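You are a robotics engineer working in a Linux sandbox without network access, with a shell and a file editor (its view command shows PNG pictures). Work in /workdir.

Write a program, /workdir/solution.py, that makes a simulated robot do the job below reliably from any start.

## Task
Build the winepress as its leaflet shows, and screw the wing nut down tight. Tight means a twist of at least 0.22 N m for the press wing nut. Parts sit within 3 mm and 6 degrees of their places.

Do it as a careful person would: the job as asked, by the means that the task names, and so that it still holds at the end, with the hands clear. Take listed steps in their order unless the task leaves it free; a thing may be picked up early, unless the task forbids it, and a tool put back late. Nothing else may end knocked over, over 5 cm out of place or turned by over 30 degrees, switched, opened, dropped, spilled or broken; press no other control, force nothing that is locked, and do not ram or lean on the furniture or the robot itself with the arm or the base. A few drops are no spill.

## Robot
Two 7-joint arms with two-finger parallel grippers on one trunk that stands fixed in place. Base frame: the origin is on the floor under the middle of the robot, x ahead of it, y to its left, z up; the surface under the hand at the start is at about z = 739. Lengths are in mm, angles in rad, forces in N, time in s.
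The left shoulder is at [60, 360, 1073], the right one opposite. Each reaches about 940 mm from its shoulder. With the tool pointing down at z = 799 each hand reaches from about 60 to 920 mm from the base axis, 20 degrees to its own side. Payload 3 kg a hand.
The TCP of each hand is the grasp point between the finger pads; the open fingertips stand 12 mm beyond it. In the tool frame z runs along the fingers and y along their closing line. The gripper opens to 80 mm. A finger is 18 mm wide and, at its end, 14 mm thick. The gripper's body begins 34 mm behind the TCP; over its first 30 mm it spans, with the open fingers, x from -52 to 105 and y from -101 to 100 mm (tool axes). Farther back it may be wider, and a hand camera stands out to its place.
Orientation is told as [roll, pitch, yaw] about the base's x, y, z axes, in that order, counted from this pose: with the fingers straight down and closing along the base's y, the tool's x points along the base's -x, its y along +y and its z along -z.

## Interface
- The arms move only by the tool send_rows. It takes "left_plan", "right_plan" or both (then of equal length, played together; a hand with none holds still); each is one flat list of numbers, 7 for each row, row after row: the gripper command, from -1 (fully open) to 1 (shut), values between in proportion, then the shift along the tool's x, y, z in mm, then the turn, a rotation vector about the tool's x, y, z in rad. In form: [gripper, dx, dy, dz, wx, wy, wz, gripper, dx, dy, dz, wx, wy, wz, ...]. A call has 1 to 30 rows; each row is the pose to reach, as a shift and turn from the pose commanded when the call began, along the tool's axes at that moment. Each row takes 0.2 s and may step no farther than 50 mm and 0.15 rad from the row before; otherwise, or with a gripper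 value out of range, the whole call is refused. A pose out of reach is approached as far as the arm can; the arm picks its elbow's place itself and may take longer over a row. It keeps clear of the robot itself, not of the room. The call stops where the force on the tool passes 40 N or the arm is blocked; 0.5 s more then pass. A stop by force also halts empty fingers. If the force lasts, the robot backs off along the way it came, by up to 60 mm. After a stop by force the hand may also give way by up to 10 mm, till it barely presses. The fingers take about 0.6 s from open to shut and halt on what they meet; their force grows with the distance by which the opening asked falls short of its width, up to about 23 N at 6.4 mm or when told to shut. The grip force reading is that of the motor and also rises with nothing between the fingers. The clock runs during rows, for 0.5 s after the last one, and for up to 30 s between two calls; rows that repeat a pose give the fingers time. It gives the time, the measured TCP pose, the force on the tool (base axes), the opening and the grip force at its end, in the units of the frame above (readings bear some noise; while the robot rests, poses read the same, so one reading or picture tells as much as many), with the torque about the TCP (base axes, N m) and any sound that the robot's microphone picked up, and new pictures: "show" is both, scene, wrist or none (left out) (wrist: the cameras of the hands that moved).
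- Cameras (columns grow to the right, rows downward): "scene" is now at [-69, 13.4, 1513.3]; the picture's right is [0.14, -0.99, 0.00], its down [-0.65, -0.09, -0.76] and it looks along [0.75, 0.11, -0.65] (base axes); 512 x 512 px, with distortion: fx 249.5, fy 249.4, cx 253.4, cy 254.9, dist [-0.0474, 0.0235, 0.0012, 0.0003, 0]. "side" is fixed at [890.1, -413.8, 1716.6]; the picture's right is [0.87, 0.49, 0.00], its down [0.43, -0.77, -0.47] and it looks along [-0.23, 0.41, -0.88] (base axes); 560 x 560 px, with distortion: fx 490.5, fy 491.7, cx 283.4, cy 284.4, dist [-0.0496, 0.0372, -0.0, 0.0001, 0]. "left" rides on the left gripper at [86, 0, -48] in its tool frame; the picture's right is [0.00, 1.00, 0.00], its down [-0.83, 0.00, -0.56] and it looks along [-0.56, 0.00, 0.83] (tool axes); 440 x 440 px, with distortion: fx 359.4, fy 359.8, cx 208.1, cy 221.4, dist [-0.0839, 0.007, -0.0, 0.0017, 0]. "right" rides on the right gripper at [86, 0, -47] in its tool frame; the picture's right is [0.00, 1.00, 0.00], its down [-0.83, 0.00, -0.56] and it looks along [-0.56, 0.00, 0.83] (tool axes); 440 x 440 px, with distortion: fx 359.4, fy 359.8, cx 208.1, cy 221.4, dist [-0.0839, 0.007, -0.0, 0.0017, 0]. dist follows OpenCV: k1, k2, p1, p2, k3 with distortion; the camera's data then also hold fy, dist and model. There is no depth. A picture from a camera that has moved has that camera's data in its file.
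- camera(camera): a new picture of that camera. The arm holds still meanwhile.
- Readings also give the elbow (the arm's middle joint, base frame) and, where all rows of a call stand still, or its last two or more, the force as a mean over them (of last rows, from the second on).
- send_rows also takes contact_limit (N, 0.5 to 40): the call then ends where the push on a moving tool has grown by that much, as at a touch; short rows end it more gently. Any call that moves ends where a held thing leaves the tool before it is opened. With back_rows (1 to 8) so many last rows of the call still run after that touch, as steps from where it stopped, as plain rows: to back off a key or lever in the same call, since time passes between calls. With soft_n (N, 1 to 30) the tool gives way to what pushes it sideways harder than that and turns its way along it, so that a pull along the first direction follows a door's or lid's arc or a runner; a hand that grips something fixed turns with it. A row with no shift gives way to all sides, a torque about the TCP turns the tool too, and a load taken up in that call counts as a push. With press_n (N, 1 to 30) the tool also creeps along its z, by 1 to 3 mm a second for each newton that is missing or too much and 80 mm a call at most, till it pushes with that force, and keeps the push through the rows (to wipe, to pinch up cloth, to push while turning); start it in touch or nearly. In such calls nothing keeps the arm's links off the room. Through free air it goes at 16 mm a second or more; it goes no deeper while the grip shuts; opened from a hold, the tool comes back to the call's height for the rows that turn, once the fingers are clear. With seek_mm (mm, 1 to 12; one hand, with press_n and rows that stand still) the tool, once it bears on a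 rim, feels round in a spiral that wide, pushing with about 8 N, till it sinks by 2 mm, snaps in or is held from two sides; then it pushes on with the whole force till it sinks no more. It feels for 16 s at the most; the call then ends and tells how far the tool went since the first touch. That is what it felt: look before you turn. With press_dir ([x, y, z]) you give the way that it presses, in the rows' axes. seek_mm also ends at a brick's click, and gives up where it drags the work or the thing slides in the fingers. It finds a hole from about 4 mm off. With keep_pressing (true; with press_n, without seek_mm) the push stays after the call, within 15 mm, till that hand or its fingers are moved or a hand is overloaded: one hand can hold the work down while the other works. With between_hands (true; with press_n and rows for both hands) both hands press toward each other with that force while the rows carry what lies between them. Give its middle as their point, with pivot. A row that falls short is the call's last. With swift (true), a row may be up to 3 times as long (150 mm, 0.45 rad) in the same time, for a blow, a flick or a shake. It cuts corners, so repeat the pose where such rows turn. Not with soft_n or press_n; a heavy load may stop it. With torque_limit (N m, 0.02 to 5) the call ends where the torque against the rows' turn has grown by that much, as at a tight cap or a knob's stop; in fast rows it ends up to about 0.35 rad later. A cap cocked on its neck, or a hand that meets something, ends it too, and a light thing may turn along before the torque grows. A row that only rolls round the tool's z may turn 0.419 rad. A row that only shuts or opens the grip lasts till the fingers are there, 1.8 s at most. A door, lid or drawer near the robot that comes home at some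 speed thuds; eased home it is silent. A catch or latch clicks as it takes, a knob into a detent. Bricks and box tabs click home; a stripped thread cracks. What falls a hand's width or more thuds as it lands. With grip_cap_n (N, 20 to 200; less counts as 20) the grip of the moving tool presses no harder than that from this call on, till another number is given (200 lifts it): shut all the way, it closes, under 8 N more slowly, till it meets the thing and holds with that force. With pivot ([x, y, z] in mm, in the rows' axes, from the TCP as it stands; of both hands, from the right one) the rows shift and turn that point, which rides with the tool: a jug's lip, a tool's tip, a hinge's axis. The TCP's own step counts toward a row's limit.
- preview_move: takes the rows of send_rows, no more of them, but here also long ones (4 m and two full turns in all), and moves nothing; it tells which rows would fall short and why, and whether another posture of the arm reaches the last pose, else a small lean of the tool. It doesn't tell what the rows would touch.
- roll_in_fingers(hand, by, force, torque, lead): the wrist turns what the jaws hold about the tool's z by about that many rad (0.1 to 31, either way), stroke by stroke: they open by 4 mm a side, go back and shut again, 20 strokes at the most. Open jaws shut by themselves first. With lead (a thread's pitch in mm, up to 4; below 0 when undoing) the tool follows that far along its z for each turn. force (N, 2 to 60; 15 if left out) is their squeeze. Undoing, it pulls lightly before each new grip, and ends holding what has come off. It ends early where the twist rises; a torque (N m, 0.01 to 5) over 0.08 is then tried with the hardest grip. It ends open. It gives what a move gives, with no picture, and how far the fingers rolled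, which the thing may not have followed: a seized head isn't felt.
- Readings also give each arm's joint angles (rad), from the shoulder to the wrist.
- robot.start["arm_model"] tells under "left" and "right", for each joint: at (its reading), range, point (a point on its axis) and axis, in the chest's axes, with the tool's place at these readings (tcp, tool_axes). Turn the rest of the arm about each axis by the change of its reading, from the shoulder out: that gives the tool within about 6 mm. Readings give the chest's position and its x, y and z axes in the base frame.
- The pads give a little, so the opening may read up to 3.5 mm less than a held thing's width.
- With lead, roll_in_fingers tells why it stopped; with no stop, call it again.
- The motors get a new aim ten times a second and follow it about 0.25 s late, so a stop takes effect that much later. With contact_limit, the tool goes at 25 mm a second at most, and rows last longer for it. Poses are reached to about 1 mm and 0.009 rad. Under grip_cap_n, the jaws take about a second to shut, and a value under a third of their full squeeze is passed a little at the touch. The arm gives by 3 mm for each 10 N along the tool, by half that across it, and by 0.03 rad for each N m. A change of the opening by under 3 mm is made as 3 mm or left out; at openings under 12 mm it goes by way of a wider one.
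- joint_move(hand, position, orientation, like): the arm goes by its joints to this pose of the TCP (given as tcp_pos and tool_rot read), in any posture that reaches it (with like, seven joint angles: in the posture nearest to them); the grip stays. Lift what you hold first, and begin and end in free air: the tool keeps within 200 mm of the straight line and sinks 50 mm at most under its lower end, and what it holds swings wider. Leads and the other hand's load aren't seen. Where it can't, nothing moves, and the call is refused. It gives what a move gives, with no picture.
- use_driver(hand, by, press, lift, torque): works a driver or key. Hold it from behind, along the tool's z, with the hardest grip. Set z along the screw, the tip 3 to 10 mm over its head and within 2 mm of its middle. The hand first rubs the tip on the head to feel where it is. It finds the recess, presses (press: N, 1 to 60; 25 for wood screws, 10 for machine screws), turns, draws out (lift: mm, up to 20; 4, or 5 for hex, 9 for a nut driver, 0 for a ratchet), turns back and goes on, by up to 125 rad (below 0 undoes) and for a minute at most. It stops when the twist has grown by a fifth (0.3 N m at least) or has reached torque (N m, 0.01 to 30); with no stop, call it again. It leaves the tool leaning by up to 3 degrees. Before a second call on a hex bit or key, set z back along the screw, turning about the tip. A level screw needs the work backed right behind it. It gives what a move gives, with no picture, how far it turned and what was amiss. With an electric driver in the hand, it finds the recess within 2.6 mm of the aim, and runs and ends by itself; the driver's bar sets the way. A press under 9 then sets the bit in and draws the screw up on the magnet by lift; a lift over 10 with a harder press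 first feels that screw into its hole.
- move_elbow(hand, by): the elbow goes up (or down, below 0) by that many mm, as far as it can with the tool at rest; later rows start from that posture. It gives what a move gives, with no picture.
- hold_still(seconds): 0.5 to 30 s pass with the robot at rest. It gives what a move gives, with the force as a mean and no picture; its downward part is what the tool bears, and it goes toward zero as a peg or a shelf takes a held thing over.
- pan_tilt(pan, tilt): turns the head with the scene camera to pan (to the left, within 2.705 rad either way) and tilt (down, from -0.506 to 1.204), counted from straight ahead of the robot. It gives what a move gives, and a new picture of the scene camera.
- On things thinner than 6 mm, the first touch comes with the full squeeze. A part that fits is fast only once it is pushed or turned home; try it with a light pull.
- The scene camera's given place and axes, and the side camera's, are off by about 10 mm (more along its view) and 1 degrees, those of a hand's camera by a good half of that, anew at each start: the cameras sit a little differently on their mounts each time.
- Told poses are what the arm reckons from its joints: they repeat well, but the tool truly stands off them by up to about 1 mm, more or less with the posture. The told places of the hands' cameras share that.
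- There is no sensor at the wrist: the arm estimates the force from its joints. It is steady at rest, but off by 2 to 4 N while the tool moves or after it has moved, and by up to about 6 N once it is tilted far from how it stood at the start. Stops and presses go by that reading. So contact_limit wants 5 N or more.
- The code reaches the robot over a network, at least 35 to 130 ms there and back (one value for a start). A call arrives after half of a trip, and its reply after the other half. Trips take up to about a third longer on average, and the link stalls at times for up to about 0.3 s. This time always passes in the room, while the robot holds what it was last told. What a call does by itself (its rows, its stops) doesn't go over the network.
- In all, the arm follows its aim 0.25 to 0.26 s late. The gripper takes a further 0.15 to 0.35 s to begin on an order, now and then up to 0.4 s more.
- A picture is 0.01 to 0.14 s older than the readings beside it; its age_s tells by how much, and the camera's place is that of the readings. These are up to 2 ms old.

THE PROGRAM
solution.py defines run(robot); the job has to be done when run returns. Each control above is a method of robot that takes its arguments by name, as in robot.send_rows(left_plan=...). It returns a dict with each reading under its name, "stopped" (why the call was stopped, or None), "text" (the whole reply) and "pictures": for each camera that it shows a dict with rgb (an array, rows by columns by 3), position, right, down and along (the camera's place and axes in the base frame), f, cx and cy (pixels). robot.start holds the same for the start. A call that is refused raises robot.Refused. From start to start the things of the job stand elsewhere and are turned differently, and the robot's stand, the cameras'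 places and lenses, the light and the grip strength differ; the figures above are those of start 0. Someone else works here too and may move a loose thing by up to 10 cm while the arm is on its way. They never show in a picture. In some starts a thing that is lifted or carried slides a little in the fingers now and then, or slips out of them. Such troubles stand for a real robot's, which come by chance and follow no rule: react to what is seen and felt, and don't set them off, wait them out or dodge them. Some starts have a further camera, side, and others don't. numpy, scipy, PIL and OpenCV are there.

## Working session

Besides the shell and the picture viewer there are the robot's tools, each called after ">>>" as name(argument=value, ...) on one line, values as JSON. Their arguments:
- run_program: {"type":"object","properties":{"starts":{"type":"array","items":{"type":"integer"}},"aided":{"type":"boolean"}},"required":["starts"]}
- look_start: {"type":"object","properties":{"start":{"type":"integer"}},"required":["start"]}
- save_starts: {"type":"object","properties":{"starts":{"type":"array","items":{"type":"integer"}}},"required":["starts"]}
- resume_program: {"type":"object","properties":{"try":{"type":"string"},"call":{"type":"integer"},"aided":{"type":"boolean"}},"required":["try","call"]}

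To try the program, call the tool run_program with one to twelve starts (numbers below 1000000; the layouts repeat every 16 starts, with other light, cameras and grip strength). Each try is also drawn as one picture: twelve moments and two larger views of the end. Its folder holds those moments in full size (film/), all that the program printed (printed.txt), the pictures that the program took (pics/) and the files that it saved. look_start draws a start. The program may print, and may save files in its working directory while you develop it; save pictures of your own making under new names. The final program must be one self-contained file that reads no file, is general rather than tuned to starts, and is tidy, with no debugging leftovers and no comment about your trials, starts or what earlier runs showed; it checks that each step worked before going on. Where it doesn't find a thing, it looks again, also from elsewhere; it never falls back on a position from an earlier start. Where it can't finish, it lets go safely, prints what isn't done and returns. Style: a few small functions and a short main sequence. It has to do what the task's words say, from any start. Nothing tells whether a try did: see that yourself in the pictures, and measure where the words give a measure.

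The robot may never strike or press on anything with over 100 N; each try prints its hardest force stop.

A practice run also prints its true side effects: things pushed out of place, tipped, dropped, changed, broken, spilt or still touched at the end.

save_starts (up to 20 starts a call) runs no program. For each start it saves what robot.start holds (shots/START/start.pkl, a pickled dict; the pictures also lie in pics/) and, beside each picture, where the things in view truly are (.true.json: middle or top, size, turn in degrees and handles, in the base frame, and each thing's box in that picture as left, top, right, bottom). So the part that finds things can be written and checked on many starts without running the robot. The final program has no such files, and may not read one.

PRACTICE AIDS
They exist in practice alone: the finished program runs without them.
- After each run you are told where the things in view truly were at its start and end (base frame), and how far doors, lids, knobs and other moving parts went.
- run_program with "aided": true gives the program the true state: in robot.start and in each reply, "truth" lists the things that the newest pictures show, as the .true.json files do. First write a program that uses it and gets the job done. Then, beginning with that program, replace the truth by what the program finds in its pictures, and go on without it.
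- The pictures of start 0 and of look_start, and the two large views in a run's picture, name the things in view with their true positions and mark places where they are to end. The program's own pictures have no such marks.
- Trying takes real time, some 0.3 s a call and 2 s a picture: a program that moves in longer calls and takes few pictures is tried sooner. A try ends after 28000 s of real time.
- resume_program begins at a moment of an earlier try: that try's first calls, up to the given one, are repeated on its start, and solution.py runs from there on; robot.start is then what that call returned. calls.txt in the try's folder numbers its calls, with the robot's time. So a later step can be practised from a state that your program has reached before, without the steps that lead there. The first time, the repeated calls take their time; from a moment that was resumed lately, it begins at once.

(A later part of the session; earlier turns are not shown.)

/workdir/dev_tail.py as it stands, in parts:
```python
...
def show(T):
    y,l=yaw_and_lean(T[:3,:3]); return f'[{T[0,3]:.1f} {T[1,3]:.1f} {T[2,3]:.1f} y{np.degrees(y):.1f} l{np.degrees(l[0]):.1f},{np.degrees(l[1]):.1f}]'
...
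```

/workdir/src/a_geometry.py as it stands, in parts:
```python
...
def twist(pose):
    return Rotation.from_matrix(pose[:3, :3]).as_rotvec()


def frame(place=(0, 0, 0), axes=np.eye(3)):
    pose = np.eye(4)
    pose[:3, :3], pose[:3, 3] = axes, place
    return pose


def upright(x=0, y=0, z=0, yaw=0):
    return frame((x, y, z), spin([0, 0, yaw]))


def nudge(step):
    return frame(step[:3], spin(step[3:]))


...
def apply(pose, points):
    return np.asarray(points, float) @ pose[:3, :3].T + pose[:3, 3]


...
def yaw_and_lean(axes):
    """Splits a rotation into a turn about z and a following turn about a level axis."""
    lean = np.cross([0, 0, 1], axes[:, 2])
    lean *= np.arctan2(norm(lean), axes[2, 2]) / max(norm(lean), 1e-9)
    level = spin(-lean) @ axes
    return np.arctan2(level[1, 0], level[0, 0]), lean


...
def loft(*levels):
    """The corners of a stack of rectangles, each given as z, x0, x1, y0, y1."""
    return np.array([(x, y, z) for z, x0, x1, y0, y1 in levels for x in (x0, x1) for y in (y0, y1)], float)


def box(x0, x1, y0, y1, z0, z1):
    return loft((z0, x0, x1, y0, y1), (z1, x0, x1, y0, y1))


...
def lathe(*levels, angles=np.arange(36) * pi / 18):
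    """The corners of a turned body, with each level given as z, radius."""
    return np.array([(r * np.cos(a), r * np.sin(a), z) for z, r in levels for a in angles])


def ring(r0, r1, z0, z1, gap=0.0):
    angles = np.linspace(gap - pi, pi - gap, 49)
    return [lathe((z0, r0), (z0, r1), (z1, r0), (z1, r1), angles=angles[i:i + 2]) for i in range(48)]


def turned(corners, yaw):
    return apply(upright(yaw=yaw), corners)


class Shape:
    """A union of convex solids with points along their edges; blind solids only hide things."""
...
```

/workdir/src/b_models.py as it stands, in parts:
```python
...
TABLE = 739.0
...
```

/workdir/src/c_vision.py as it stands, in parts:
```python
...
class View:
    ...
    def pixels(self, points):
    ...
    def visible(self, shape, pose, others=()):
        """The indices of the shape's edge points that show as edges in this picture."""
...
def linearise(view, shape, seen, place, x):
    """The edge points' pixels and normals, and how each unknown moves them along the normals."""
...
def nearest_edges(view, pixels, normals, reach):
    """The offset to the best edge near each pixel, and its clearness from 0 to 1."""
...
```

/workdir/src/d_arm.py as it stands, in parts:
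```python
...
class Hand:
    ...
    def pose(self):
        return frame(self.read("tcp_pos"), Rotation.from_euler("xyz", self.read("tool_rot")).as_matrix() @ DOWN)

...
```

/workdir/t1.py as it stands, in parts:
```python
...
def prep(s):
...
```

```bash
cd /workdir && cat src/e_plan.py src/f_job.py
```

```text
# --------------------------------------------------------------------------------------- planning

LOOK_HEIGHT = 55.0


class Grip(NamedTuple):
    """A way to hold a part: the tool's pose in the part's frame and the width between the pads."""
    pose: np.ndarray
    width: float
    play: float
    cost: float


def pinches(centre, yaw, width, tilts, offset=0.0, play=14.0, cost=0.0):
    """Grips from both sides that close across the yaw, with the fingertips down to the centre's
    height. Offset and tilt both go away from the camera's side."""
    return [Grip(upright(*centre, yaw + side) @ frame((offset, 0, 11.5 * np.cos(tilt) + 9 * abs(np.sin(tilt))),
                                                       spin([0, tilt, 0]) @ DOWN),
                 width, play, cost + abs(tilt) - 0.2 * tilt) for side in (0, pi) for tilt in tilts]


class Kind(NamedTuple):
    """A sort of part. It looks the same after each of its turns. It comes in over its seat at hover,
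    begins to engage entry mm above the seat, and is let go slide mm above it."""
    name: str
    shape: Shape
    grips: list
    turns: tuple = (0, pi)
    hover: tuple = (0, 0, 16)
    entry: float = 5.0
    slide: float = 0.0


ROUND = tuple(np.arange(12) * pi / 6)
BOARDS = Kind("board", BOARD, pinches((0, 25.65, 18), 0, 20.1, (0.3, 0.4, 0.55), 26)
              + pinches((0, 25.65, 18), 0, 20.1, (0, 0.3, -0.3), cost=0.5), (0,), (0, 7, 26), 16)
BLOCKS = Kind("block", BLOCK, pinches((0, 0, 8), 0, 20.2, (0.3, 0.4, 0.55), 26)
              + pinches((0, 0, 8), 0, 20.2, (0, 0.3, -0.3), cost=0.5)
              + [grip for x in (-39.9, 39.9) for grip in pinches((x, 0, 26), pi / 2, 5, (0, 0.2, -0.2, 0.35, -0.35), play=8, cost=3)])
STAVES = Kind("stave", STAVE, pinches((0, 0, 80), pi / 2, 10, (0, 0.15, -0.15, 0.3, -0.3))
              + pinches((0, 0, 70), 0, 34, (0, 0.2, -0.2, 0.35, -0.35, 0.5, -0.5), cost=0.6),
              hover=(0, 0, 25), entry=16, slide=5)
HOOPS = Kind("hoop", HOOP, pinches((0, 0, 3), 0, 11.2, (0, 0.15), -93) + pinches((0, 0, 3), 0, 11.2, (0.3, 0.45), 95),
             hover=(0, 0, 62), entry=32)
PLATES = Kind("plate", PLATE, pinches((0, 0, 8), 0, 35, (0, 0.15, -0.15, 0.3, -0.3, 0.45, -0.45, 0.6, 0.75)), ROUND,
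              (0, 0, 48), 38)
NUTS = Kind("wing nut", NUT, pinches((0, 0, 3.5), 0, 30, (0, 0.2, -0.2, 0.4, -0.4)), hover=(0, 0, 28), entry=18)


class Thing:
    """Something on the table; a part has a kind."""

    def __init__(self, shape, pose, kind=None):
        self.shape, self.pose, self.kind = shape, pose, kind


class Move(NamedTuple):
    hand: Hand
    part: Thing
    grip: Grip
    goal: np.ndarray
    cost: float


def gripper_boxes(gap):
    return np.array(finger_boxes(gap) + [np.add(b, (-2, 2) * 3) for b in BODY_BOXES])


def load_box(shape, held):
    """The box round a held part, in the tool frame."""
    corners = apply(held, np.vstack(shape.corners))
    return np.array([corners.min(0), corners.max(0)]).T.ravel()


class Room:
    """The things that a hand has to keep clear of."""

    def __init__(self, things):
        self.cloud = np.vstack([apply(thing.pose, thing.shape.cloud) for thing in things]).astype(np.float32)

    def clearance(self, pose, boxes):
        """How near the boxes, which ride on the pose, come to anything, up to 25 mm."""
        middles, halves = (boxes[:, 1::2] + boxes[:, ::2]) / 2, (boxes[:, 1::2] - boxes[:, ::2]) / 2
        lowest = (apply(pose, middles)[:, 2] - halves @ abs(pose[2, :3])).min()
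        near = apply(inv(pose), self.cloud[self.cloud[:, 2] > lowest - 25])
        near = near[((near > boxes[:, ::2].min(0) - 25) & (near < boxes[:, 1::2].max(0) + 25)).all(1)]
        gaps = [np.square(np.maximum(abs(near - middle) - half, 0)).sum(1).min(initial=625)
                for middle, half in zip(middles, halves)]
        return min(np.sqrt(min(gaps)), lowest - TABLE)

    def hazard(self, hand, pose, gap):
        """The cost of going straight down to a pose with the fingers so wide; infinite if it can't be."""
        if not (hand.reaches(pose) and hand.reaches(raised(pose, LOOK_HEIGHT))):
            return np.inf
        least = 25.0
        for height in (0, 12, 25, 45, 70, 100):
            least = min(least, self.clearance(raised(pose, height), gripper_boxes(gap)))
            if least < 0.5:
                return np.inf
        stretch = 30 - hand.spare_reach(raised(pose, LOOK_HEIGHT))
        return 0.3 * max(0, 3 - least) + 0.02 * max(0, stretch) + 2 * max(0, abs(hand.wrist_turn(pose)) - 2.7)

    def route(self, hand, start, end, boxes):
        """The corners of the lowest free way up, across and down, or None."""
        for height in max(start[2, 3], end[2, 3]) + np.arange(0, 300, 12):
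            up, over = raised(start, height - start[2, 3]), raised(end, height - end[2, 3])
            way = [up, *hand.between(up, over, 15, 0.12)]
            if min(map(hand.spare_reach, way)) < 3:
                return None
            if all(self.clearance(pose, boxes) > 10 for pose in way[::-1]):
                return [up, over, end]
        return None


def release_gap(grip):
    return grip.width + 6


def best_move(bench, part, goals, limit):
    """The cheapest way for a hand to take the part to one of the goals, or None."""
    room, turns = bench.room(part), [upright(yaw=turn) for turn in part.kind.turns]
    grips = part.kind.grips
    if len(turns) > 2:
        grips = [grip._replace(pose=turn @ grip.pose) for grip in grips for turn in turns[:len(turns) // 2]]
    options = [(grip.cost + bench.bias(hand, goal), index, hand, goal @ turn)
               for index, grip in enumerate(grips) for hand in bench.hands for goal in goals for turn in turns]
    best, picks = None, {}
    for cost, index, hand, goal in sorted(options, key=lambda option: option[0]):
        if cost >= limit:
            break
        grip = grips[index]
        pick, put = part.pose @ grip.pose, raised(goal, part.kind.slide) @ grip.pose
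        if (index, hand) not in picks:
            picks[index, hand] = room.hazard(hand, pick, grip.width + grip.play)
        cost += picks[index, hand] + 0.05 * apart(pick, put)[1]
        if cost < limit:
            cost += room.hazard(hand, put, release_gap(grip))
        boxes = np.vstack([gripper_boxes(grip.width), load_box(part.shape, inv(grip.pose))])
        if cost < limit and room.route(hand, pick, put, boxes):
            best, limit = Move(hand, part, grip, goal, cost), cost
    return best


def free_spots(bench, part):
    """Places where the part could wait: empty slots for a stave, else free table, the nearest first."""
    if part.kind is STAVES:
        spots = [rack.pose @ slot for rack in bench.things if rack.shape is RACK for slot in SLOTS]
        staves = np.array([stave.pose[:3, 3] for stave in bench.parts(STAVES)])
        return [spot for spot in spots if norm(staves - spot[:3, 3], axis=1).min() > 20]
    cloud, yaw = bench.room(part).cloud[:, :2], yaw_and_lean(part.pose[:3, :3])[0]
    spots = [upright(x, y, TABLE, yaw) for x in range(580, 860, 35) for y in range(-340, 520, 35)]
    spots.sort(key=lambda spot: apart(spot, part.pose)[0])
    return (spot for spot in spots if norm(cloud - spot[:2, 3], axis=1).min() > norm(part.shape.bounds[1, :2]) + 15)


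def detours(bench, part, seats):
    """Yields moves to spots from which the part can be taken to a seat, with the cost of both moves."""
    here = part.pose
    for spot in islice(free_spots(bench, part), 40):
        move = best_move(bench, part, [spot], limit=8.0)
        part.pose = spot
        onward = move and best_move(bench, part, seats, limit=3.5)
        part.pose = here
        if onward:
            yield move._replace(cost=move.cost + 2 * onward.cost + 0.004 * apart(spot, here)[0])


def plan(bench, parts, seats):
    """The next move: a part straight to a seat, the farthest part first, or else a detour."""
    parts = sorted(parts, key=lambda part: -min(norm(part.pose[:2, 3] - h.shoulder[:2]) for h in bench.hands))
    for part in parts:
        move = best_move(bench, part, seats, limit=3.5)
        if move:
            return move
    moves = [move for part in parts for move in islice(detours(bench, part, seats), 8)]
    if not moves:
        raise Trouble(f"no way was found to take the {parts[0].kind.name} to its place")
    return min(moves, key=lambda move: move.cost)


# ---------------------------------------------------------------------------------------- the job

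# The leaflet's steps: which parts go to which seats, in the frame of the press.
STEPS = [
    (BOARDS, [upright(0.5 * side, 0, FLOOR, -side * pi / 2) for side in (1, -1)]),
    (BLOCKS, [upright(0, 26.1 * side, FLOOR + 29) for side in (1, -1)]),
    (BLOCKS, [upright(26.1 * side, 0, FLOOR + 54, pi / 2) for side in (1, -1)]),
    (STAVES, [upright(yaw=k * pi / 5) @ upright(SOCKET_RADIUS, 0, FLOOR) for k in range(10)]),
    (HOOPS, [upright(0, 0, FLOOR + 66, pi / 2)]),
    (PLATES, [upright(0, 0, FLOOR + 84)]),
]
NUT_SEAT = upright(0, 0, FLOOR + 104.5)


class Bench:
    """The two hands and all that is known to be on the table."""

    def __init__(self, robot):
        self.hands = [Hand(robot, side) for side in SIDES]
        self.things = []
        self.press = None

    def parts(self, kind):
        return [thing for thing in self.things if thing.kind is kind]

    def room(self, *without):
        return Room([thing for thing in self.things if thing not in without])

    def shapes(self, *without):
        return [(thing.shape, thing.pose) for thing in self.things if thing not in without]

    def other(self, hand):
        return next(other for other in self.hands if other is not hand)

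    def bias(self, hand, goal):
        """A cost that leaves each goal to the hand that is nearer to it."""
        own, others = (norm(goal[:2, 3] - h.shoulder[:2]) for h in (hand, self.other(hand)))
        return max(0, 0.9 + 0.004 * (own - others))


    def travel(self, hand, end, load=None):
        """Takes the hand, with the part that it holds, over everything to the end."""
        boxes = gripper_boxes(hand.gap)
        if load:
            boxes = np.vstack([boxes, load_box(load.shape, inv(hand.aim) @ load.pose)])
        corners = self.room(load).route(hand, hand.aim, end, boxes)
        if not corners:
            raise Trouble(f"the {hand.side} hand finds no free way")
        hand.move(corners[0], step=25)
        hand.move(corners[1])
        hand.move(end, step=25)

    def park(self, hand):
        rest = tool_pose((430, 470 * hand.sign, 1060), 0)
        if apart(hand.aim, rest)[0] > 20:
            self.travel(hand, rest)


# ------------------------------------------------------------------------------------ finding things

WORK_AREA = (510, 1060, -520, 620)
SURVEY = {"left": [(750, 430), (750, 150)], "right": [(720, -300), (720, -80)]}
ON_TABLE = [2, 2, 0.7, 0.003, 0.003, 0.04]


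class Lost(Trouble):
    """A part is not where it was thought to be."""

    def __init__(self, part):
        super().__init__(f"the {part.kind.name} is not where it was")
        self.part = part


def rough_press(view):
    """The press as one picture of an uncalibrated camera shows it."""
    pose, _ = Search(PRESS, [view], (540, 900, -120, 320)).candidates(np.eye(4), 1)[0]
    pose, score = fit(PRESS, pose, [view], [4, 4, 6, 0.01, 0.01, 0.03])
    turns = [pose @ upright(yaw=k * pi / 5) for k in range(10)]
    pose = max(turns, key=lambda turn: fit(SPOUT, turn, [view], [0.2] * 3 + [0.001] * 3)[1])
    return upright(*pose[:2, 3], TABLE, yaw_and_lean(pose[:3, :3])[0]), score


def calibrate(hand):
    """Finds the press, and from several views of it how the hand's camera truly sits."""
    for y in (100, 0, 200):
        hand.move(viewpoint((720, y, FLOOR + TABLE), 380, -0.35 * hand.sign, 0.55))
        press, score = rough_press(hand.look())
        if score > 0.5:
            break
    else:
        raise Trouble("the press was not found")
    middle = apply(press, (0, 0, FLOOR + 15))
    bearing = np.arctan2(*(middle - hand.shoulder)[1::-1])
    belief = Belief([5, 5, 7, 0.012, 0.012, 0.012, 7, 7, 0.7, 0.001, 0.001, 0.03])
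    for turn, distance, slant in ((0, 330, 0.45), (1.25, 250, 0.85), (0, 260, 0.6), (-1.25, 250, 0.85), (0, 250, 0.95)):
        pose = viewpoint(middle, distance, bearing + turn, slant)
        if hand.reaches(pose):
            hand.move(pose)
            view = hand.look()
            belief.cov[6:9, 6:9] += 0.1 * np.eye(3)
            belief.update(view, PRESS, lambda x: view.told @ inv(view.told @ nudge(x[:6])) @ press @ nudge(x[6:]))
    hand.mount = nudge(belief.mean[:6])
    return press @ nudge(belief.mean[6:])


def find(bench, shape, views, area=WORK_AREA, spread=ON_TABLE, without=None):
    """The poses at which the views show this shape on the table, the clearest first."""
    known, found = bench.shapes(without), []
    for pose, merit in Search(shape, views, area, known).candidates(np.eye(4), 7):
        if shape is LEAFLET and pose[0, 0] < 0:
            pose = pose @ upright(yaw=pi)
        pose, score = fit(shape, pose, views, spread, known)
        if merit > 0.35 and score > 0.4:
            found.append((merit * merit * score, pose))
    poses = []
    for _, pose in sorted(found, key=lambda entry: -entry[0]):
        if not any(shape.holds(apply(inv(other) @ pose, shape.cloud), -1.5).any() for other in poses):
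            poses.append(pose)
    return poses


def look_at(bench, spot, turn, distance=400):
    """A picture of a spot on the table by the nearer hand, from a direction turned off its own."""
    hand = min(bench.hands, key=lambda hand: norm(hand.shoulder[:2] - spot[:2]))
    bearing = np.arctan2(*(spot[:2] - hand.shoulder[:2])[::-1])
    poses = (viewpoint((*spot[:2], TABLE), distance, bearing + turn, slant) for slant in np.arange(0.3, 1.0, 0.1))
    pose = next((pose for pose in poses if hand.spare_reach(pose) > 25), None)
    if pose is None:
        return []
    bench.park(bench.other(hand))
    hand.set_opening(80)
    bench.travel(hand, pose)
    return [hand.look()]


def relocate(bench, part):
    """Finds a part that is no longer where it was: round that place first, then all over the table."""
    last = part.pose[:2, 3]
    near = [(last, 0.4), (last, -0.4)]
    wide = [(np.array(spot), 0) for spot in product((640, 840), (-330, -90, 150, 420))]
    views = []
    for looks in (near, wide):
        views += [view for spot, turn in looks for view in look_at(bench, spot, turn)]
        poses = find(bench, part.shape, views, without=part)
        if poses:
            part.pose = poses[0]
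            return
    raise Trouble(f"the {part.kind.name} was not found again")


def survey(bench):
    """Calibrates both hands and finds everything on the table."""
    views, presses = [], []
    for hand in bench.hands:
        for x, y in SURVEY[hand.side]:
            hand.move(viewpoint((x, y, TABLE), 470, 0, 0.3))
            views.append(hand.look())
        hand.table_tint = np.median(views[-2].tint, axis=(0, 1))
        presses.append(calibrate(hand))
        hand.move(tool_pose((430, 470 * hand.sign, 1060), 0))
    bench.press = Thing(PRESS, presses[0])
    bench.things.append(bench.press)
    for pose in find(bench, FULL_RACK, views)[:2]:
        bench.things += [Thing(RACK, pose)] + [Thing(STAVE, pose @ slot, STAVES) for slot in SLOTS]
    for pose in find(bench, LEAFLET, views, (780, *WORK_AREA[1:]), [2, 25, 0.5, 0.002, 0.03, 0.02])[:1]:
        bench.things.append(Thing(LEAFLET, pose))
    for kind, count in ((HOOPS, 1), (BOARDS, 2), (BLOCKS, 4), (PLATES, 1), (NUTS, 1)):
        bench.things += [Thing(kind.shape, pose, kind) for pose in find(bench, kind.shape, views)[:count]]


# ------------------------------------------------------------------------------------ handling parts

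IN_HAND = [2, 1.2, 2, 0.01, 0.05, 0.012]
PRESS_DRIFT = [1.5, 1.5, 0.7, 0.002, 0.002, 0.005]


def holds(hand, grip):
    return -3.6 < hand.gap - grip.width < 2


def take(bench, move):
    """Looks at the part from close by and grips it."""
    hand, part, grip = move.hand, move.part, move.grip
    bench.park(bench.other(hand))
    hand.set_opening(grip.width + grip.play)
    bench.travel(hand, raised(part.pose @ grip.pose, LOOK_HEIGHT))
    pose, score = fit(part.shape, part.pose, [hand.look()], ON_TABLE, bench.shapes(part))
    if score < 0.5:
        raise Lost(part)
    part.pose = pose
    target = pose @ grip.pose
    hand.settle(raised(target, 28))
    if hand.lower(raised(target, 2)):
        hand.move(raised(hand.aim, LOOK_HEIGHT), step=15)
        raise Lost(part)
    hand.settle(target)
    hand.set_opening(0)
    if not holds(hand, grip):
        let_go(hand, grip)
        raise Lost(part)


def let_go(hand, grip):
    hand.set_opening(release_gap(grip))
    hand.move(raised(hand.aim, 20), step=8)
    hand.move(raised(hand.aim, LOOK_HEIGHT - 20), step=20)


def seen_shift(bench, view, part):
    """How the press, and all with it, stands off its known pose for this hand's present posture."""
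    pose, _ = fit(PRESS, bench.press.pose, [view], PRESS_DRIFT, bench.shapes(bench.press))
    return pose @ inv(bench.press.pose)


def line_up(bench, move, held, hover):
    """Brings the held part to the hover; returns its pose in the hand and the goal as last seen."""
    hand, part = move.hand, move.part
    for _ in range(3):
        view = hand.look()
        if not holds(hand, move.grip):
            raise Lost(part)
        part.pose = view.tool @ held
        goal = seen_shift(bench, view, part) @ move.goal
        part.pose, score = fit(part.shape, part.pose, [view], IN_HAND, bench.shapes(part), view.tool)
        held = inv(view.tool) @ part.pose
        distance, angle = apart(part.pose, goal @ hover)
        if distance < 2 and angle < 0.03:
            break
        hand.move(goal @ hover @ inv(held), step=10, turn=0.06)
    return held, goal


def put(bench, move):
    """Carries the part to its goal, sets it in and lets go."""
    hand, part, kind = move.hand, move.part, move.part.kind
    seated = move.goal[2, 3] > TABLE + 20 or kind is STAVES
    hover, held = upright(*kind.hover) if seated else upright(z=15), inv(move.grip.pose)
    hand.move(raised(hand.aim, 20), step=7)
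    part.pose = hand.aim @ held
    bench.travel(hand, move.goal @ hover @ inv(held), part)
    held, goal = line_up(bench, move, held, hover)
    hand.settle(raised(goal, (kind.entry if seated else 3) + 2.5) @ inv(held))
    hand.lower(raised(goal, kind.slide or -1.0) @ inv(held))
    left = (inv(goal) @ hand.pose @ held)[2, 3] - kind.slide
    let_go(hand, move.grip)
    part.pose = move.goal
    return left


def inspect(bench, hand, part):
    """Measures where a part stands after it was let go."""
    view = hand.look()
    shift = seen_shift(bench, view, part)
    pose, score = fit(part.shape, shift @ part.pose, [view], [1.5, 1.5, 2, 0.02, 0.02, 0.02], bench.shapes(part))
    part.pose = inv(shift) @ pose


def sits(part, seat):
    offsets = [apart(part.pose @ frame(part.shape.bounds.mean(0)), seat @ upright(yaw=turn) @ frame(part.shape.bounds.mean(0)))
               for turn in part.kind.turns]
    return any(distance < 2.3 and angle < 0.08 for distance, angle in offsets)


def fill(bench, kind, seats):
    """Does one step of the leaflet."""
    every_seat = [bench.press.pose @ seat for sort, places in STEPS if sort is kind for seat in places]
    seats = [bench.press.pose @ seat for seat in seats]
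    for _ in range(2 * len(seats) + 3):
        empty = [seat for seat in seats if not any(sits(part, seat) for part in bench.parts(kind))]
        if not empty:
            return
        loose = [part for part in bench.parts(kind) if not any(sits(part, seat) for seat in every_seat)]
        move = plan(bench, loose, empty)
        try:
            take(bench, move)
            put(bench, move)
            inspect(bench, move.hand, move.part)
        except Lost as lost:
            relocate(bench, lost.part)
    raise Trouble(f"not every {kind.name} is in its place")


def run(robot):
    bench = Bench(robot)
    survey(bench)
    for kind, seats in STEPS:
        fill(bench, kind, seats)
```

```bash
cd /workdir && cat mk.py devlib.py dev_tail.py devtools.py rp.py t1.py t6.py t4.py plan16.sh; ls runs runs/* | head -120
```

```text
"""mk.py final | dev [run_dir call] [extra.py]"""
import sys,glob,pickle
a=sys.argv[1:]
s=''.join(open(f).read() for f in sorted(glob.glob('src/*.py'))).rstrip()+'\n'
if a[0]=='dev':
    s+=open('devlib.py').read()+open('dev_tail.py').read()
    if len(a)>2:
        s+=f"BASE={a[2]}\nRESUME=[m for n,m in pickle.load(open('/workdir/{a[1]}/rec.pkl','rb'))[2] if n=={a[2]}][0]\n"
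    if a[-1].endswith('.py'): s+=open(a[-1]).read()
open('solution.py','w').write(s); compile(s,'solution.py','exec')
import pickle, cv2, numpy as np, time
class Recorder:
    """Wraps the robot; keeps every call and reply."""
    def __init__(s,robot):
        s._r=robot; s.start=robot.start; s.Refused=robot.Refused; s.calls=[]; s.marks=[]
    def __getattr__(s,name):
        f=getattr(s._r,name)
        def g(**kw):
            try: rep=f(**kw)
            except s.Refused as e:
                s.calls.append((name,kw,('refused',str(e)))); raise
            s.calls.append((name,kw,pack(rep))); return rep
        return g
    def save(s,path='rec.pkl'): pickle.dump((pack(s.start),s.calls,s.marks),open(path,'wb'))
def pack(rep):
    rep=dict(rep)
    if rep.get('pictures'): rep['pictures']={c:{**p,'rgb':cv2.imencode('.png',np.ascontiguousarray(p['rgb']))[1]} for c,p in rep['pictures'].items()}
    return rep
def unpack(rep):
    rep=dict(rep)
    if rep.get('pictures'): rep['pictures']={c:{**p,'rgb':cv2.imdecode(p['rgb'],1)} for c,p in rep['pictures'].items()}
    return rep
class Diverged(BaseException): pass
class Player:
    class Refused(Exception): pass
    def __init__(s,path,at=0):
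        st,s.calls,s.marks=pickle.load(open(path,'rb')); s.start=unpack(st); s.i=at
    def __getattr__(s,name):
        def g(**kw):
            if s.i>=len(s.calls) or s.calls[s.i][0]!=name: raise Diverged(f'call {s.i+1}: {name}')
            rep=s.calls[s.i][2]; s.i+=1
            if isinstance(rep,tuple): raise s.Refused(rep[1])
            return unpack(rep)
        return g
# ---- dev only
import traceback, sys, os
LOG=[]; REC=None; LAST={}
def show(T):
    y,l=yaw_and_lean(T[:3,:3]); return f'[{T[0,3]:.1f} {T[1,3]:.1f} {T[2,3]:.1f} y{np.degrees(y):.1f} l{np.degrees(l[0]):.1f},{np.degrees(l[1]):.1f}]'
def vec(v,n=1): return '('+' '.join(f'{x:.{n}f}' for x in v)+')'
def ncalls(): return REC.i if hasattr(type(REC),'Refused') else len(REC.calls)+globals().get('BASE',0)
def log(*a): LOG.append(f'{ncalls():4d} '+' '.join(map(str,a)))
NAMES={id(v):k for k,v in list(globals().items()) if isinstance(v,Shape)}
FITS=[]
_fit=fit
def fit(shape,pose,views,spread,others=(),axes=None):
    T,sc=_fit(shape,pose,views,spread,others,axes)
    if len(views)==1 and shape is not SPOUT:
        A=(axes if axes is not None else np.eye(4))[:3,:3]
        log('   fit',NAMES.get(id(shape)),f'{sc:.2f}',vec(A.T@(T-pose)[:3,3]),vec(np.degrees(A.T@twist(T@inv(pose)))),'tool' if axes is not None else show(T))
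        if KEEP: FITS.append((ncalls(),views[0],shape,T,list(others)))
    return T,sc
KEEP=False
_play=Hand.play
def play(s,poses,**o):
    r=_play(s,poses,**o)
    if r or o: log('   play',s.side,o,r,'err',vec((s.pose-poses[-1])[:3,3]),'F',vec(s.read('force')),'z',round(s.pose[2,3],1))
    return r
Hand.play=play
_settle=Hand.settle
def settle(s,t):
    n=ncalls(); _settle(s,t)
    if apart(s.pose,t)[0]>.5: log('   settle',ncalls()-n,vec((s.pose-t)[:3,3]),vec(twist(s.pose@inv(t)),3))
Hand.settle=settle
def wrapf(name,before=None,after=None):
    f=globals()[name]
    def g(*a,**k):
        if before: before(*a,**k)
        r=f(*a,**k)
        if after: after(r,*a,**k)
        return r
    globals()[name]=g
def snap(b):
    K={id(v):k for k,v in globals().items() if isinstance(v,Kind)}
    return dict(things=[(NAMES[id(t.shape)],K.get(id(t.kind)),{k:v for k,v in t.__dict__.items() if k not in('shape','kind')}) for t in b.things],hands=[{k:(dict(v) if k=='reading' else v) for k,v in h.__dict__.items() if k!='robot'} for h in b.hands])
def restore(b,s):
    b.things=[]
    for sh,k,d in s['things']:
        t=Thing(globals()[sh],None,globals().get(k)); t.__dict__.update(d); b.things.append(t)
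    b.press=b.things[0]
    for h,d in zip(b.hands,s['hands']): h.__dict__.update(d)
def mark(b,*a):
    if not hasattr(type(REC),'Refused'):
        s=snap(b)
        for h in s['hands']: h['reading'].pop('pictures',None)
        REC.marks.append((ncalls(),s))
def b_take(b,m): log('MOVE',m.part.kind.name,m.hand.side,f'w{m.grip.width} tilt {np.arcsin(m.grip.pose[2,0]):.2f} cost {m.cost:.2f}',show(m.part.pose),'->',show(m.goal))
wrapf('plan',mark)
wrapf('take',b_take,lambda r,b,m:log('   gap',m.hand.gap,'force',m.hand.read('grip_force')))
wrapf('put',None,lambda r,b,m:log('   put',r))
def a_inspect(r,b,h,p):
    tr=[t for t in h.reading.get('truth',[]) or [] if norm(np.array(t['centre'])-apply(p.pose,p.shape.bounds.mean(0)))<15]
    log('   stands',show(inv(b.press.pose)@p.pose),*[(t['centre'],t['yaw'],t['tilt'],t['foot_top_z']) for t in tr])
wrapf('inspect',None,a_inspect)
wrapf('relocate',None,lambda r,b,p:log('relocated',show(p.pose)))
wrapf('calibrate',None,lambda r,h:log('calib',h.side,vec(h.mount[:3,3]),show(r)))
_survey=survey
def survey(b):
    LAST['bench']=b
    if RESUME: restore(b,RESUME); return
    _survey(b); log('things',len(b.things),*[NAMES[id(t.shape)]+vec(t.pose[:2,3],0) for t in b.things if t.kind is not STAVES])
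RESUME=None; BASE=0
_run=run
def run(robot):
    global REC
    REC=robot if isinstance(robot,Player) else Recorder(robot)
    try: _run(REC)
    except Diverged as e: log('DIVERGED',e)
    except Exception as e: m='EXC '+repr(e)+' at '+' '.join(f'{f.name}:{f.lineno}' for f in traceback.extract_tb(e.__traceback__) if f.name!='g'); log(m); print(m)
    finally:
        if REC is not robot: REC.save(); open('log.txt','w').write('\n'.join(LOG)+'\n')
import pickle,glob,time,json,sys,os
import numpy as np, cv2
exec(''.join(open(f).read() for f in sorted(glob.glob('/workdir/src/*.py'))))
from devlib import *
from mont import mont
np.set_printoptions(precision=3,suppress=True,linewidth=170)
def load_views(run):
    st,calls,marks=pickle.load(open(f'{run}/rec.pkl','rb'))
    class R: start=unpack(st)
    H={s:Hand(R,s) for s in SIDES}; out=[]
    for i,(name,kw,rep) in enumerate(calls):
        if isinstance(rep,tuple): continue
        rep=unpack(rep)
        for h in H.values(): h.reading.update(rep)
        if name=='camera':
            p=rep['pictures'][kw['camera']]; v=View(p,H[kw['camera']]); v.rgb=p['rgb']; v.call=i+1; out.append(v)
    return H,out
def draw(v,items,scale=2,crop=None,gamma=.7):
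    im=cv2.resize((255*(v.rgb[:,:,::-1]/255.)**gamma).astype(np.uint8),None,fx=scale,fy=scale,interpolation=cv2.INTER_CUBIC); pts=[np.zeros((0,2))]
    for s,T in items:
        k=v.visible(s,T,[o for o in items if o[1] is not T])
        uv=(v.pixels(apply(T,s.points[k]))+.5)*scale-.5; pts.append(uv)
        for p in uv: cv2.circle(im,tuple(np.round(p*8).astype(int)),5,(255,255,0),-1,cv2.LINE_AA,3)
    if crop:
        P=np.vstack(pts); c=P.mean(0).astype(int) if len(P) else np.array([0,0]); c=np.clip(c,crop//2,len(im)-crop//2); im=im[c[1]-crop//2:c[1]+crop//2,c[0]-crop//2:c[0]+crop//2]
    return im[::-1,::-1].copy()
def show(T):
    y,l=yaw_and_lean(T[:3,:3]); return f'[{T[0,3]:.1f} {T[1,3]:.1f} {T[2,3]:.1f} yaw {np.degrees(y):.1f} lean {np.degrees(l[0]):.1f},{np.degrees(l[1]):.1f}]'
def truth(s):
    th={}
    for f in glob.glob(f'/workdir/shots/{s%16}/pics/*.true.json'):
        for t in json.load(open(f))['things']: th[(t['name'],tuple(t['centre']))]=t
    return list(th.values())
"""rp.py run call [call...]: replays a run offline and draws the fits made at these calls"""
import sys,os,pickle
os.environ['OMP_NUM_THREADS']='1'
from devtools import *
run_dir='runs/'+sys.argv[1]; want=[int(a) for a in sys.argv[2:] if a.isdigit()]
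st,calls,marks=pickle.load(open(run_dir+'/rec.pkl','rb'))
src=open(run_dir+'/solution.py').read(); G={'__name__':'x'}; exec(src,G); base=G['BASE']
n,m=([(n,m) for n,m in marks if n<=min(want)] or [(base,G['RESUME'])])[-1]
G['RESUME']=m; G['KEEP']=True; P=Player(run_dir+'/rec.pkl',n-base); P.calls=P.calls[:max(want)-base]
G['Player']=Player; G['Diverged']=Diverged
_V=G['View'].__init__
def init(s,p,h): _V(s,p,h); s.rgb=p['rgb']
G['View'].__init__=init
G['run'](P); apply=G['apply']
ims=[]
for c in want:
    F=[f for f in G['FITS'] if f[0]+base==c]
    if F: ims.append(draw(F[0][1],[] if 'raw' in sys.argv else [(f[2],f[3]) for f in F],2))
mont(ims,'v/a.png',min(len(ims),3 if len(ims)>4 else 2),.9 if len(ims)<3 else .6,gamma=1)
from devtools import *
def prep(s):
    H,V=load_views(f'runs/007_start{s}')
    for side,tab,first,vs in(('left',V[0],V[1],V[2:7]),('right',V[7],V[9],V[9:14])):
        h=H[side]; h.table_tint=np.median(tab.tint,axis=(0,1))
        P=Search(PRESS,[first],(560,880,-60,260)).candidates(np.eye(4),1)[0][0]
        P,_=fit(PRESS,P,[first],[4,4,6,.01,.01,.03])
        sc=[fit(SPOUT,P@upright(yaw=k*pi/5),[first],[.2,.2,.2,.001,.001,.001])[1] for k in range(10)]
        P=P@upright(yaw=np.argmax(sc)*pi/5); P=upright(*P[:2,3],TABLE,yaw_and_lean(P[:3,:3])[0])
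        b=Belief([5,5,7,.012,.012,.012, 7,7,1,.001,.001,.03])
        for v in vs:
            place=lambda x:v.told@inv(nudge(x[:6]))@inv(v.told)@P@nudge(x[6:])
            b.cov[6:9,6:9]+=np.eye(3)*.3**2
            r=b.update(v,PRESS,place)
        h.mount=nudge(b.mean[:6]); h.press=P@nudge(b.mean[6:])
        if __name__=='__main__': print(s,side,np.round(sorted(sc)[-2:],2),round(r[0]/r[1],2),end='; ')
    return H,V
if __name__=='__main__':
  ims=[]
  for s in range(20,26):
    H,V=prep(s); views=[V[0],V[1],V[7],V[8]]; known=[(PRESS,H['left'].press)]; tr=truth(s); print()
    for name,shape,n in(('rack',FULL_RACK,2),('leaf',LEAFLET,1),('hoop',HOOP,1),('board',BOARD,2),('block',BLOCK,4),('plate',PLATE,1),('nut',NUT,1)):
        t=time.time(); C=Search(shape,views,(780 if name=='leaf' else 510,1060,-520,620),known).candidates(np.eye(4),n+2); out=[]
        for T,m in C:
            if name=='leaf' and T[0,0]<0: T=T@upright(yaw=pi)
            T,sc=fit(shape,T,views,[2,2,.5,.002,.002,.03] if name!='leaf' else [2,25,.5,.002,.03,.02],known); out.append((sc,m,T))
        line=' '.join(f'{m:.2f}/{sc:.2f}' for sc,m,T in out)
        out.sort(key=lambda o:-o[0]*o[1]); err=[]
        for sc,m,T in out[:n]:
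            known.append((shape,T))
            if name in('leaf',): err.append(show(T))
            if name=='rack': err.append(min((T[:2,3]-t['centre'][:2] for t in tr),key=norm).round(1))
        print('  ',name,line,*err,end=' |' if name not in('leaf','nut') else '\n')
    ims+=[draw(views[3],[k for k in known if k[0] is LEAFLET],1.2)]
  mont(ims,'v/a.png',3,1,gamma=1)
from t1 import *
from scipy.optimize import least_squares
res=[]
for s in range(20,26):
    H,V=prep(s)
    for side,vs in(('left',V[2:7]),('right',V[9:14])):
        h=H[side]; P=upright(*h.press[:2,3],TABLE,yaw_and_lean(h.press[:3,:3])[0]); M=h.mount
        b=Belief([5,5,7,.012,.012,.012, 3,3,5,.001,.001,.03,.02])
        c=frame((0,0,72))
        for v in vs:
            place=lambda x:v.pose@inv(v.pose@nudge(x[:6]))@P@nudge(x[6:12])@c@np.diag([1+x[12]]*3+[1])@inv(c)
            b.cov[6:9,6:9]+=np.eye(3)*.1**2
            b.update(v,PRESS,place)
        sd=np.sqrt(np.diag(b.cov)); print(s,side,b.mean[:3].round(1),(P@nudge(b.mean[6:12]))[:3,3].round(1),'scale',round(100*b.mean[12],2),sd[[2,8,12]]); res.append([b.mean[8],100*b.mean[12]])
print(np.mean(res,0),np.std(res,0))
from t1 import *
# offline planning on all layouts, from the truth plus guessed extras
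def world(s,rng):
    st=pickle.load(open(f'shots/{s}/start.pkl','rb'))
    class R: start=st
    b=Bench(R); b.press=Thing(PRESS,upright(720,100,TABLE)); b.things=[b.press]; tr=truth(s)
    sv=sorted([t for t in tr if 'stave' in t['name']],key=lambda t:(t['centre'][1]>100,t['centre'][0]))
    for t in (sv[2],sv[7]):
        T=upright(*t['centre'][:2],TABLE,np.radians(t['yaw'])); b.things+=[Thing(RACK,T)]+[Thing(STAVE,T@q,STAVES) for q in SLOTS]
    for t in tr:
        T=upright(*t['centre'][:2],TABLE,np.radians(t['yaw']))
        if 'hoop' in t['name']: b.things.append(Thing(HOOP,T,HOOPS))
        if 'board' in t['name']: b.things.append(Thing(BOARD,T@upright(0,-29.5),BOARDS))
        if 'block' in t['name']: b.things.append(Thing(BLOCK,T,BLOCKS))
    b.things+=[Thing(BLOCK,upright(rng.uniform(750,870),-350,TABLE,rng.uniform(-.3,.3)),BLOCKS),Thing(PLATE,upright(rng.uniform(880,940),rng.uniform(400,450),TABLE),PLATES),Thing(NUT,upright(630,-360,TABLE),NUTS)]
    far=max(apply(t.pose,t.shape.cloud)[:,0].max() for t in b.things if t.pose[1,3]<0)
    b.things.append(Thing(LEAFLET,upright(max(900,far+15),-120,TABLE)))
    return b
if __name__=='__main__':
  for s in map(int,sys.argv[1:]):
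    b=world(s,np.random.default_rng(s)); done=[]; out=[]; t0=time.time()
    try:
      for kind,seats in STEPS:
        seats=[b.press.pose@q for q in seats]
        while seats:
            t=time.time(); m=plan(b,[p for p in b.parts(kind) if p not in done],seats)
            k=[i for i,q in enumerate(seats) if norm(q[:3,3]-m.goal[:3,3])<.1]
            tilt=np.arcsin(m.grip.pose[2,0]); ang=np.degrees(np.arctan2(m.goal[1,3]-100,m.goal[0,3]-720))
            out.append(f"{kind.name[:2]}{m.hand.side[0].upper()}{m.grip.width:.0f}/{tilt:.2f}"+(f"@{ang:.0f}" if kind is STAVES else '')+('' if k else f' RELAY{m.goal[:2,3].round()}'))
            m.part.pose=m.goal
            if k: seats.pop(k[0]); done.append(m.part)
    except Trouble as e: out.append('FAIL '+str(e))
    print(s,' '.join(out),round(time.time()-t0),flush=True)
export OMP_NUM_THREADS=1 OPENBLAS_NUM_THREADS=1; (timeout 560 python t4.py 0 1 2 3 4 5 6 7 > o1.txt 2>&1 &  timeout 560 python t4.py 8 9 10 11 12 13 14 15 > o2.txt 2>&1; wait); cat o1.txt o2.txt
runs:
002_start0
003_start0
004_start16
004_start17
004_start18
004_start19
005_start0
007_start20
007_start21
007_start22
007_start23
007_start24
007_start25
008_start0
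009_start0

runs/002_start0:
calls.txt
film
film.png
log.pkl
pics
printed.txt
solution.py

runs/003_start0:
calls.txt
film
film.png
log.pkl
pics
printed.txt
solution.py

runs/004_start16:
calls.txt
film
film.png
log.pkl
pics
printed.txt
solution.py

runs/004_start17:
calls.txt
film
film.png
log.pkl
pics
printed.txt
solution.py

runs/004_start18:
calls.txt
film
film.png
log.pkl
pics
printed.txt
solution.py

runs/004_start19:
calls.txt
film
film.png
log.pkl
pics
printed.txt
solution.py

runs/005_start0:
calls.txt
film
film.png
pics
printed.txt
solution.py

runs/007_start20:
calls.txt
film
film.png
pics
printed.txt
rec.pkl
solution.py

runs/007_start21:
calls.txt
film
film.png
pics
printed.txt
rec.pkl
solution.py

runs/007_start22:
calls.txt
film
film.png
pics
printed.txt
rec.pkl
solution.py

runs/007_start23:
calls.txt
film
film.png
pics
printed.txt
rec.pkl
solution.py

runs/007_start24:
calls.txt
film
film.png
pics
```

View /workdir/start0/pics/000_side.png

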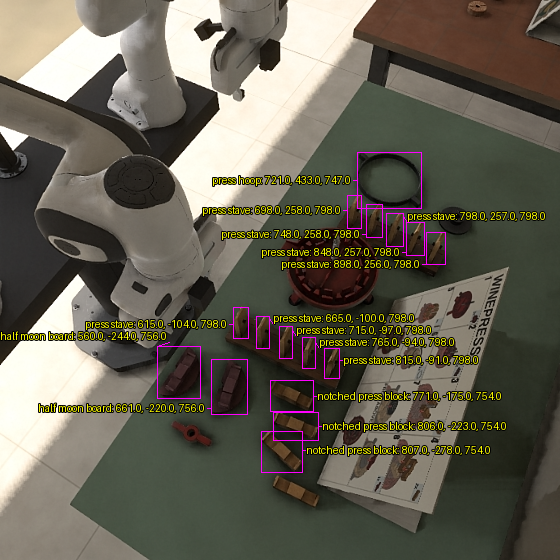

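```bash
cd /workdir && cat > jf.py <<'E'
"""joint fit of a parametric shape over many calibration sets"""
from t1 import *
import scipy.sparse as sp
def attach(shape,solids):
    """each edge point as a mix of two corners"""
    allc=np.vstack(solids); off=np.cumsum([0]+[len(s) for s in solids]); P=shape.points; best=np.full(len(P),9.); A=np.zeros(len(P),int); B=A.copy(); T=np.zeros(len(P))
    for s,o in zip(solids,off):
        h=ConvexHull(s); E={tuple(sorted((f[i],f[(i+1)%3]))) for f in h.simplices for i in range(3)}
        for a,b in E:
            d=s[b]-s[a]; t=(P-s[a])@d/(d@d); e=norm(P-s[a]-np.clip(t,0,1)[:,None]*d,axis=1)+abs(1-abs(shape.tangents@d)/norm(d))
            k=e<best-1e-9; best[k]=e[k]; A[k]=a+o; B[k]=b+o; T[k]=t[k]
    assert best.max()<.01,best.max()
    return lambda sol:(lambda c:c[A]*(1-T[:,None])+c[B]*T[:,None])(np.vstack(sol))
def joint(make,p0,sets,prior,colour='red',blind=lambda p:(),iters=(2.5,2,1.5,1.2,1.2),pitch=2.5):
    """sets: list of dict(views, place(x,view)->pose, sd, x)"""
    names=list(p0); p=dict(p0)
    for reach in iters:
        sol=make(p); shape=Shape(colour,sol,blind(p),pitch); pts=attach(shape,sol)
        dP=[(pts(make({**p,n:p[n]+.01}))-shape.points)/.01 for n in names]
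        rows=[]
        for S in sets:
            J1,J2,O,W=[],[],[],[]
            for v in S['views']:
                place=lambda x:S['place'](x,v)
                seen=v.visible(shape,place(S['x']),S.get('others',()))
                if len(seen)<20: continue
                pix,nrm,sl=linearise(v,shape,seen,place,S['x']); o,st=nearest_edges(v,pix,nrm,reach); T=place(S['x'])
                J2.append(np.array([((v.pixels(apply(T,shape.points[seen]+.05*d[seen]))-pix)*nrm).sum(1)/.05 for d in dP]).T); J1.append(sl); O.append(o); W.append(st)
            rows.append((np.vstack(J1),np.vstack(J2),np.concatenate(O),np.concatenate(W)))
        dp=np.zeros(len(names)); dx=[np.zeros(len(S['x'])) for S in sets]; pr=np.array([prior.get(n,2.) for n in names])
        for _ in range(5):
            H=np.diag(1/pr**2); g=H@np.array([p0[n]-p[n] for n in names]); keep=[]
            for S,(J1,J2,o,st),d in zip(sets,rows,dx):
                w=st/(1+(4*(o-J1@d-J2@dp)/reach)**2)/1.5**2; Pi=np.diag(1/np.square(S['sd']))
                A=inv(J1.T@(w[:,None]*J1)+Pi); B=J1.T@(w[:,None]*J2); a=J1.T@(w*o)-Pi@S['x']
                H=H+J2.T@(w[:,None]*J2)-B.T@A@B; g=g+J2.T@(w*o)-B.T@A@a; keep.append((A,B,a))
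            dp=np.linalg.solve(H,g); dx=[A@(a-B@dp) for A,B,a in keep]
        for n,d in zip(names,dp): p[n]+=d
        for S,d in zip(sets,dx): S['x']=S['x']+d
    sd=np.sqrt(np.diag(inv(H)))
    print(' '.join(f'{n}={p[n]:.2f}({s:.2f})' for n,s in zip(names,sd)))
    return p,shape
E
cat > jp.py <<'E'
from jf import *
def make(p):
    g=type('g',(),p); F=g.floor
    inner = loft((F, g.i0, g.i1-.01, -g.iw, g.iw), (g.top - g.ch, g.i0, g.i1, -g.iw, g.iw), (g.top, g.i0, g.i2, -g.iw, g.iw))
    outer = loft((F, g.o0, g.o1, -g.ow, g.ow), (g.top - g.ch, g.o0, g.o1, -g.ow, g.ow), (g.top, g.o2, g.o1, -g.ow, g.ow))
    wedge = np.array([(x, side * (y + more), z) for z, more in ((F, g.wm), (g.top - g.ch, g.wm), (g.top, 0))
                      for x, y in ((g.w0, g.wy0), (g.w1, g.wy1)) for side in (-1, 1)])
    sockets = [turned(solid, (k + shift) * pi / 5) for k in range(10) for solid, shift in ((inner, 0), (outer, 0), (wedge, 0.5))]
    spout = [np.array([(x, side * y, z) for y in (g.s0, g.s1) for x, z in ((-93, g.sz0), (-93, g.bot), (-g.sx, g.sz1), (-g.sx, g.sz2))]) for side in (-1, 1)]
    rib = box(-g.rw, g.rw, -g.rl, g.rl, F, g.rib)
    spindle = lathe((F, g.sr), (g.sp - g.spc, g.sr), (g.sp, g.sr2), angles=np.arange(18) * pi / 9)
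    return [*ring(g.r0, g.r1, g.bot, g.rim, gap=0.15),*sockets,*spout,rib,spindle]
p0=dict(floor=56,i0=58.3,i1=62.9,i2=61.5,iw=9,top=75,ch=3,o0=73.9,o1=79.3,o2=75.3,ow=11,wm=1.2,w0=66.6,w1=77.35,wy0=2.3,wy1=5.7,s0=13.2,s1=16.9,sz0=72,bot=54,sx=120.6,sz1=62,sz2=52,rw=2,rl=55.2,rib=64.7,sr=6,sp=180.7,spc=4.5,sr2=4.2,r0=92.9,r1=97.1,rim=72)
if __name__=='__main__':
    sets=[]
    for s in range(20,26):
        H,V=prep(s)
        for side,vs in(('left',V[2:7]),('right',V[9:14])):
            h=H[side]; P=upright(*h.press[:2,3],TABLE,yaw_and_lean(h.press[:3,:3])[0])
            for i,v in enumerate(vs): v.i=i
            def place(x,v,P=P): return v.pose@inv(v.told@nudge(x[:6]))@frame(x[12+3*v.i:15+3*v.i])@P@nudge(x[6:12])
            x=np.zeros(27); x[:3]=h.mount[:3,3]; x[3:6]=twist(h.mount)
            sets.append(dict(views=vs,place=place,sd=[5,5,7,.012,.012,.012,3,3,.5,.002,.002,.03]+[.2]*15,x=x,P=P))
    p,shape=joint(make,p0,sets,dict(floor=.05),blind=lambda p:[lathe((p['bot'],94),(p['floor'],94))])
    for S in sets: print(S['x'][:3].round(1),show(S['P']@nudge(S['x'][6:12])))
    pickle.dump(p,open('pp.pkl','wb'))
E
time python jp.py
```

```text
floor=56.00(0.05) i0=58.95(0.04) i1=63.69(0.05) i2=62.48(0.05) iw=9.17(0.02) top=74.01(0.22) ch=2.58(0.05) o0=74.42(0.05) o1=80.38(0.05) o2=76.04(0.05) ow=11.26(0.02) wm=1.06(0.03) w0=67.32(0.05) w1=78.43(0.05) wy0=2.44(0.03) wy1=5.93(0.03) s0=13.30(0.03) s1=17.08(0.03) sz0=70.93(0.24) bot=54.11(0.24) sx=122.07(0.09) sz1=60.74(0.24) sz2=53.17(0.29) rw=2.14(0.03) rl=55.89(0.10) rib=63.49(0.23) sr=6.17(0.02) sp=180.65(0.23) spc=4.39(0.07) sr2=4.19(0.05) r0=93.86(0.06) r1=98.17(0.06) rim=70.85(0.22)
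[4.6 2.3 0.8] [720.3 100.4 739.0 yaw -0.0 lean -0.1,0.0]
[-4.5 -7.1  0.5] [720.5 98.4 739.2 yaw 0.2 lean -0.0,0.0]
[  1.3   0.3 -10.8] [720.4 100.3 738.7 yaw 0.0 lean -0.0,0.0]
[ 2.7  4.4 12.6] [721.5 97.5 739.1 yaw -0.0 lean -0.0,-0.0]
[-2.1  9.2  7.7] [720.0 100.4 738.7 yaw 0.2 lean 0.0,0.0]
[ 1.2 -0.4 12. ] [719.3 102.1 739.2 yaw 0.1 lean 0.1,0.0]
[1.9 6.8 2.7] [720.8 99.6 738.7 yaw 0.3 lean -0.1,-0.1]
[ 2.6 -2.5  0.5] [721.3 100.5 739.1 yaw 0.2 lean -0.0,-0.1]
[2.5 4.8 2.9] [719.9 99.1 738.8 yaw -0.2 lean -0.0,-0.0]
[-5.8  0.5 -8. ] [721.2 99.8 739.1 yaw -0.0 lean -0.0,-0.0]
[-9.  -0.1 -5.7] [719.4 97.7 738.9 yaw 0.0 lean -0.1,0.1]
[ 6.5 -6.7  2.7] [718.9 101.1 739.2 yaw -0.5 lean 0.0,0.1]
real	0m37.944s
user	1m4.482s
sys	0m0.655s
```

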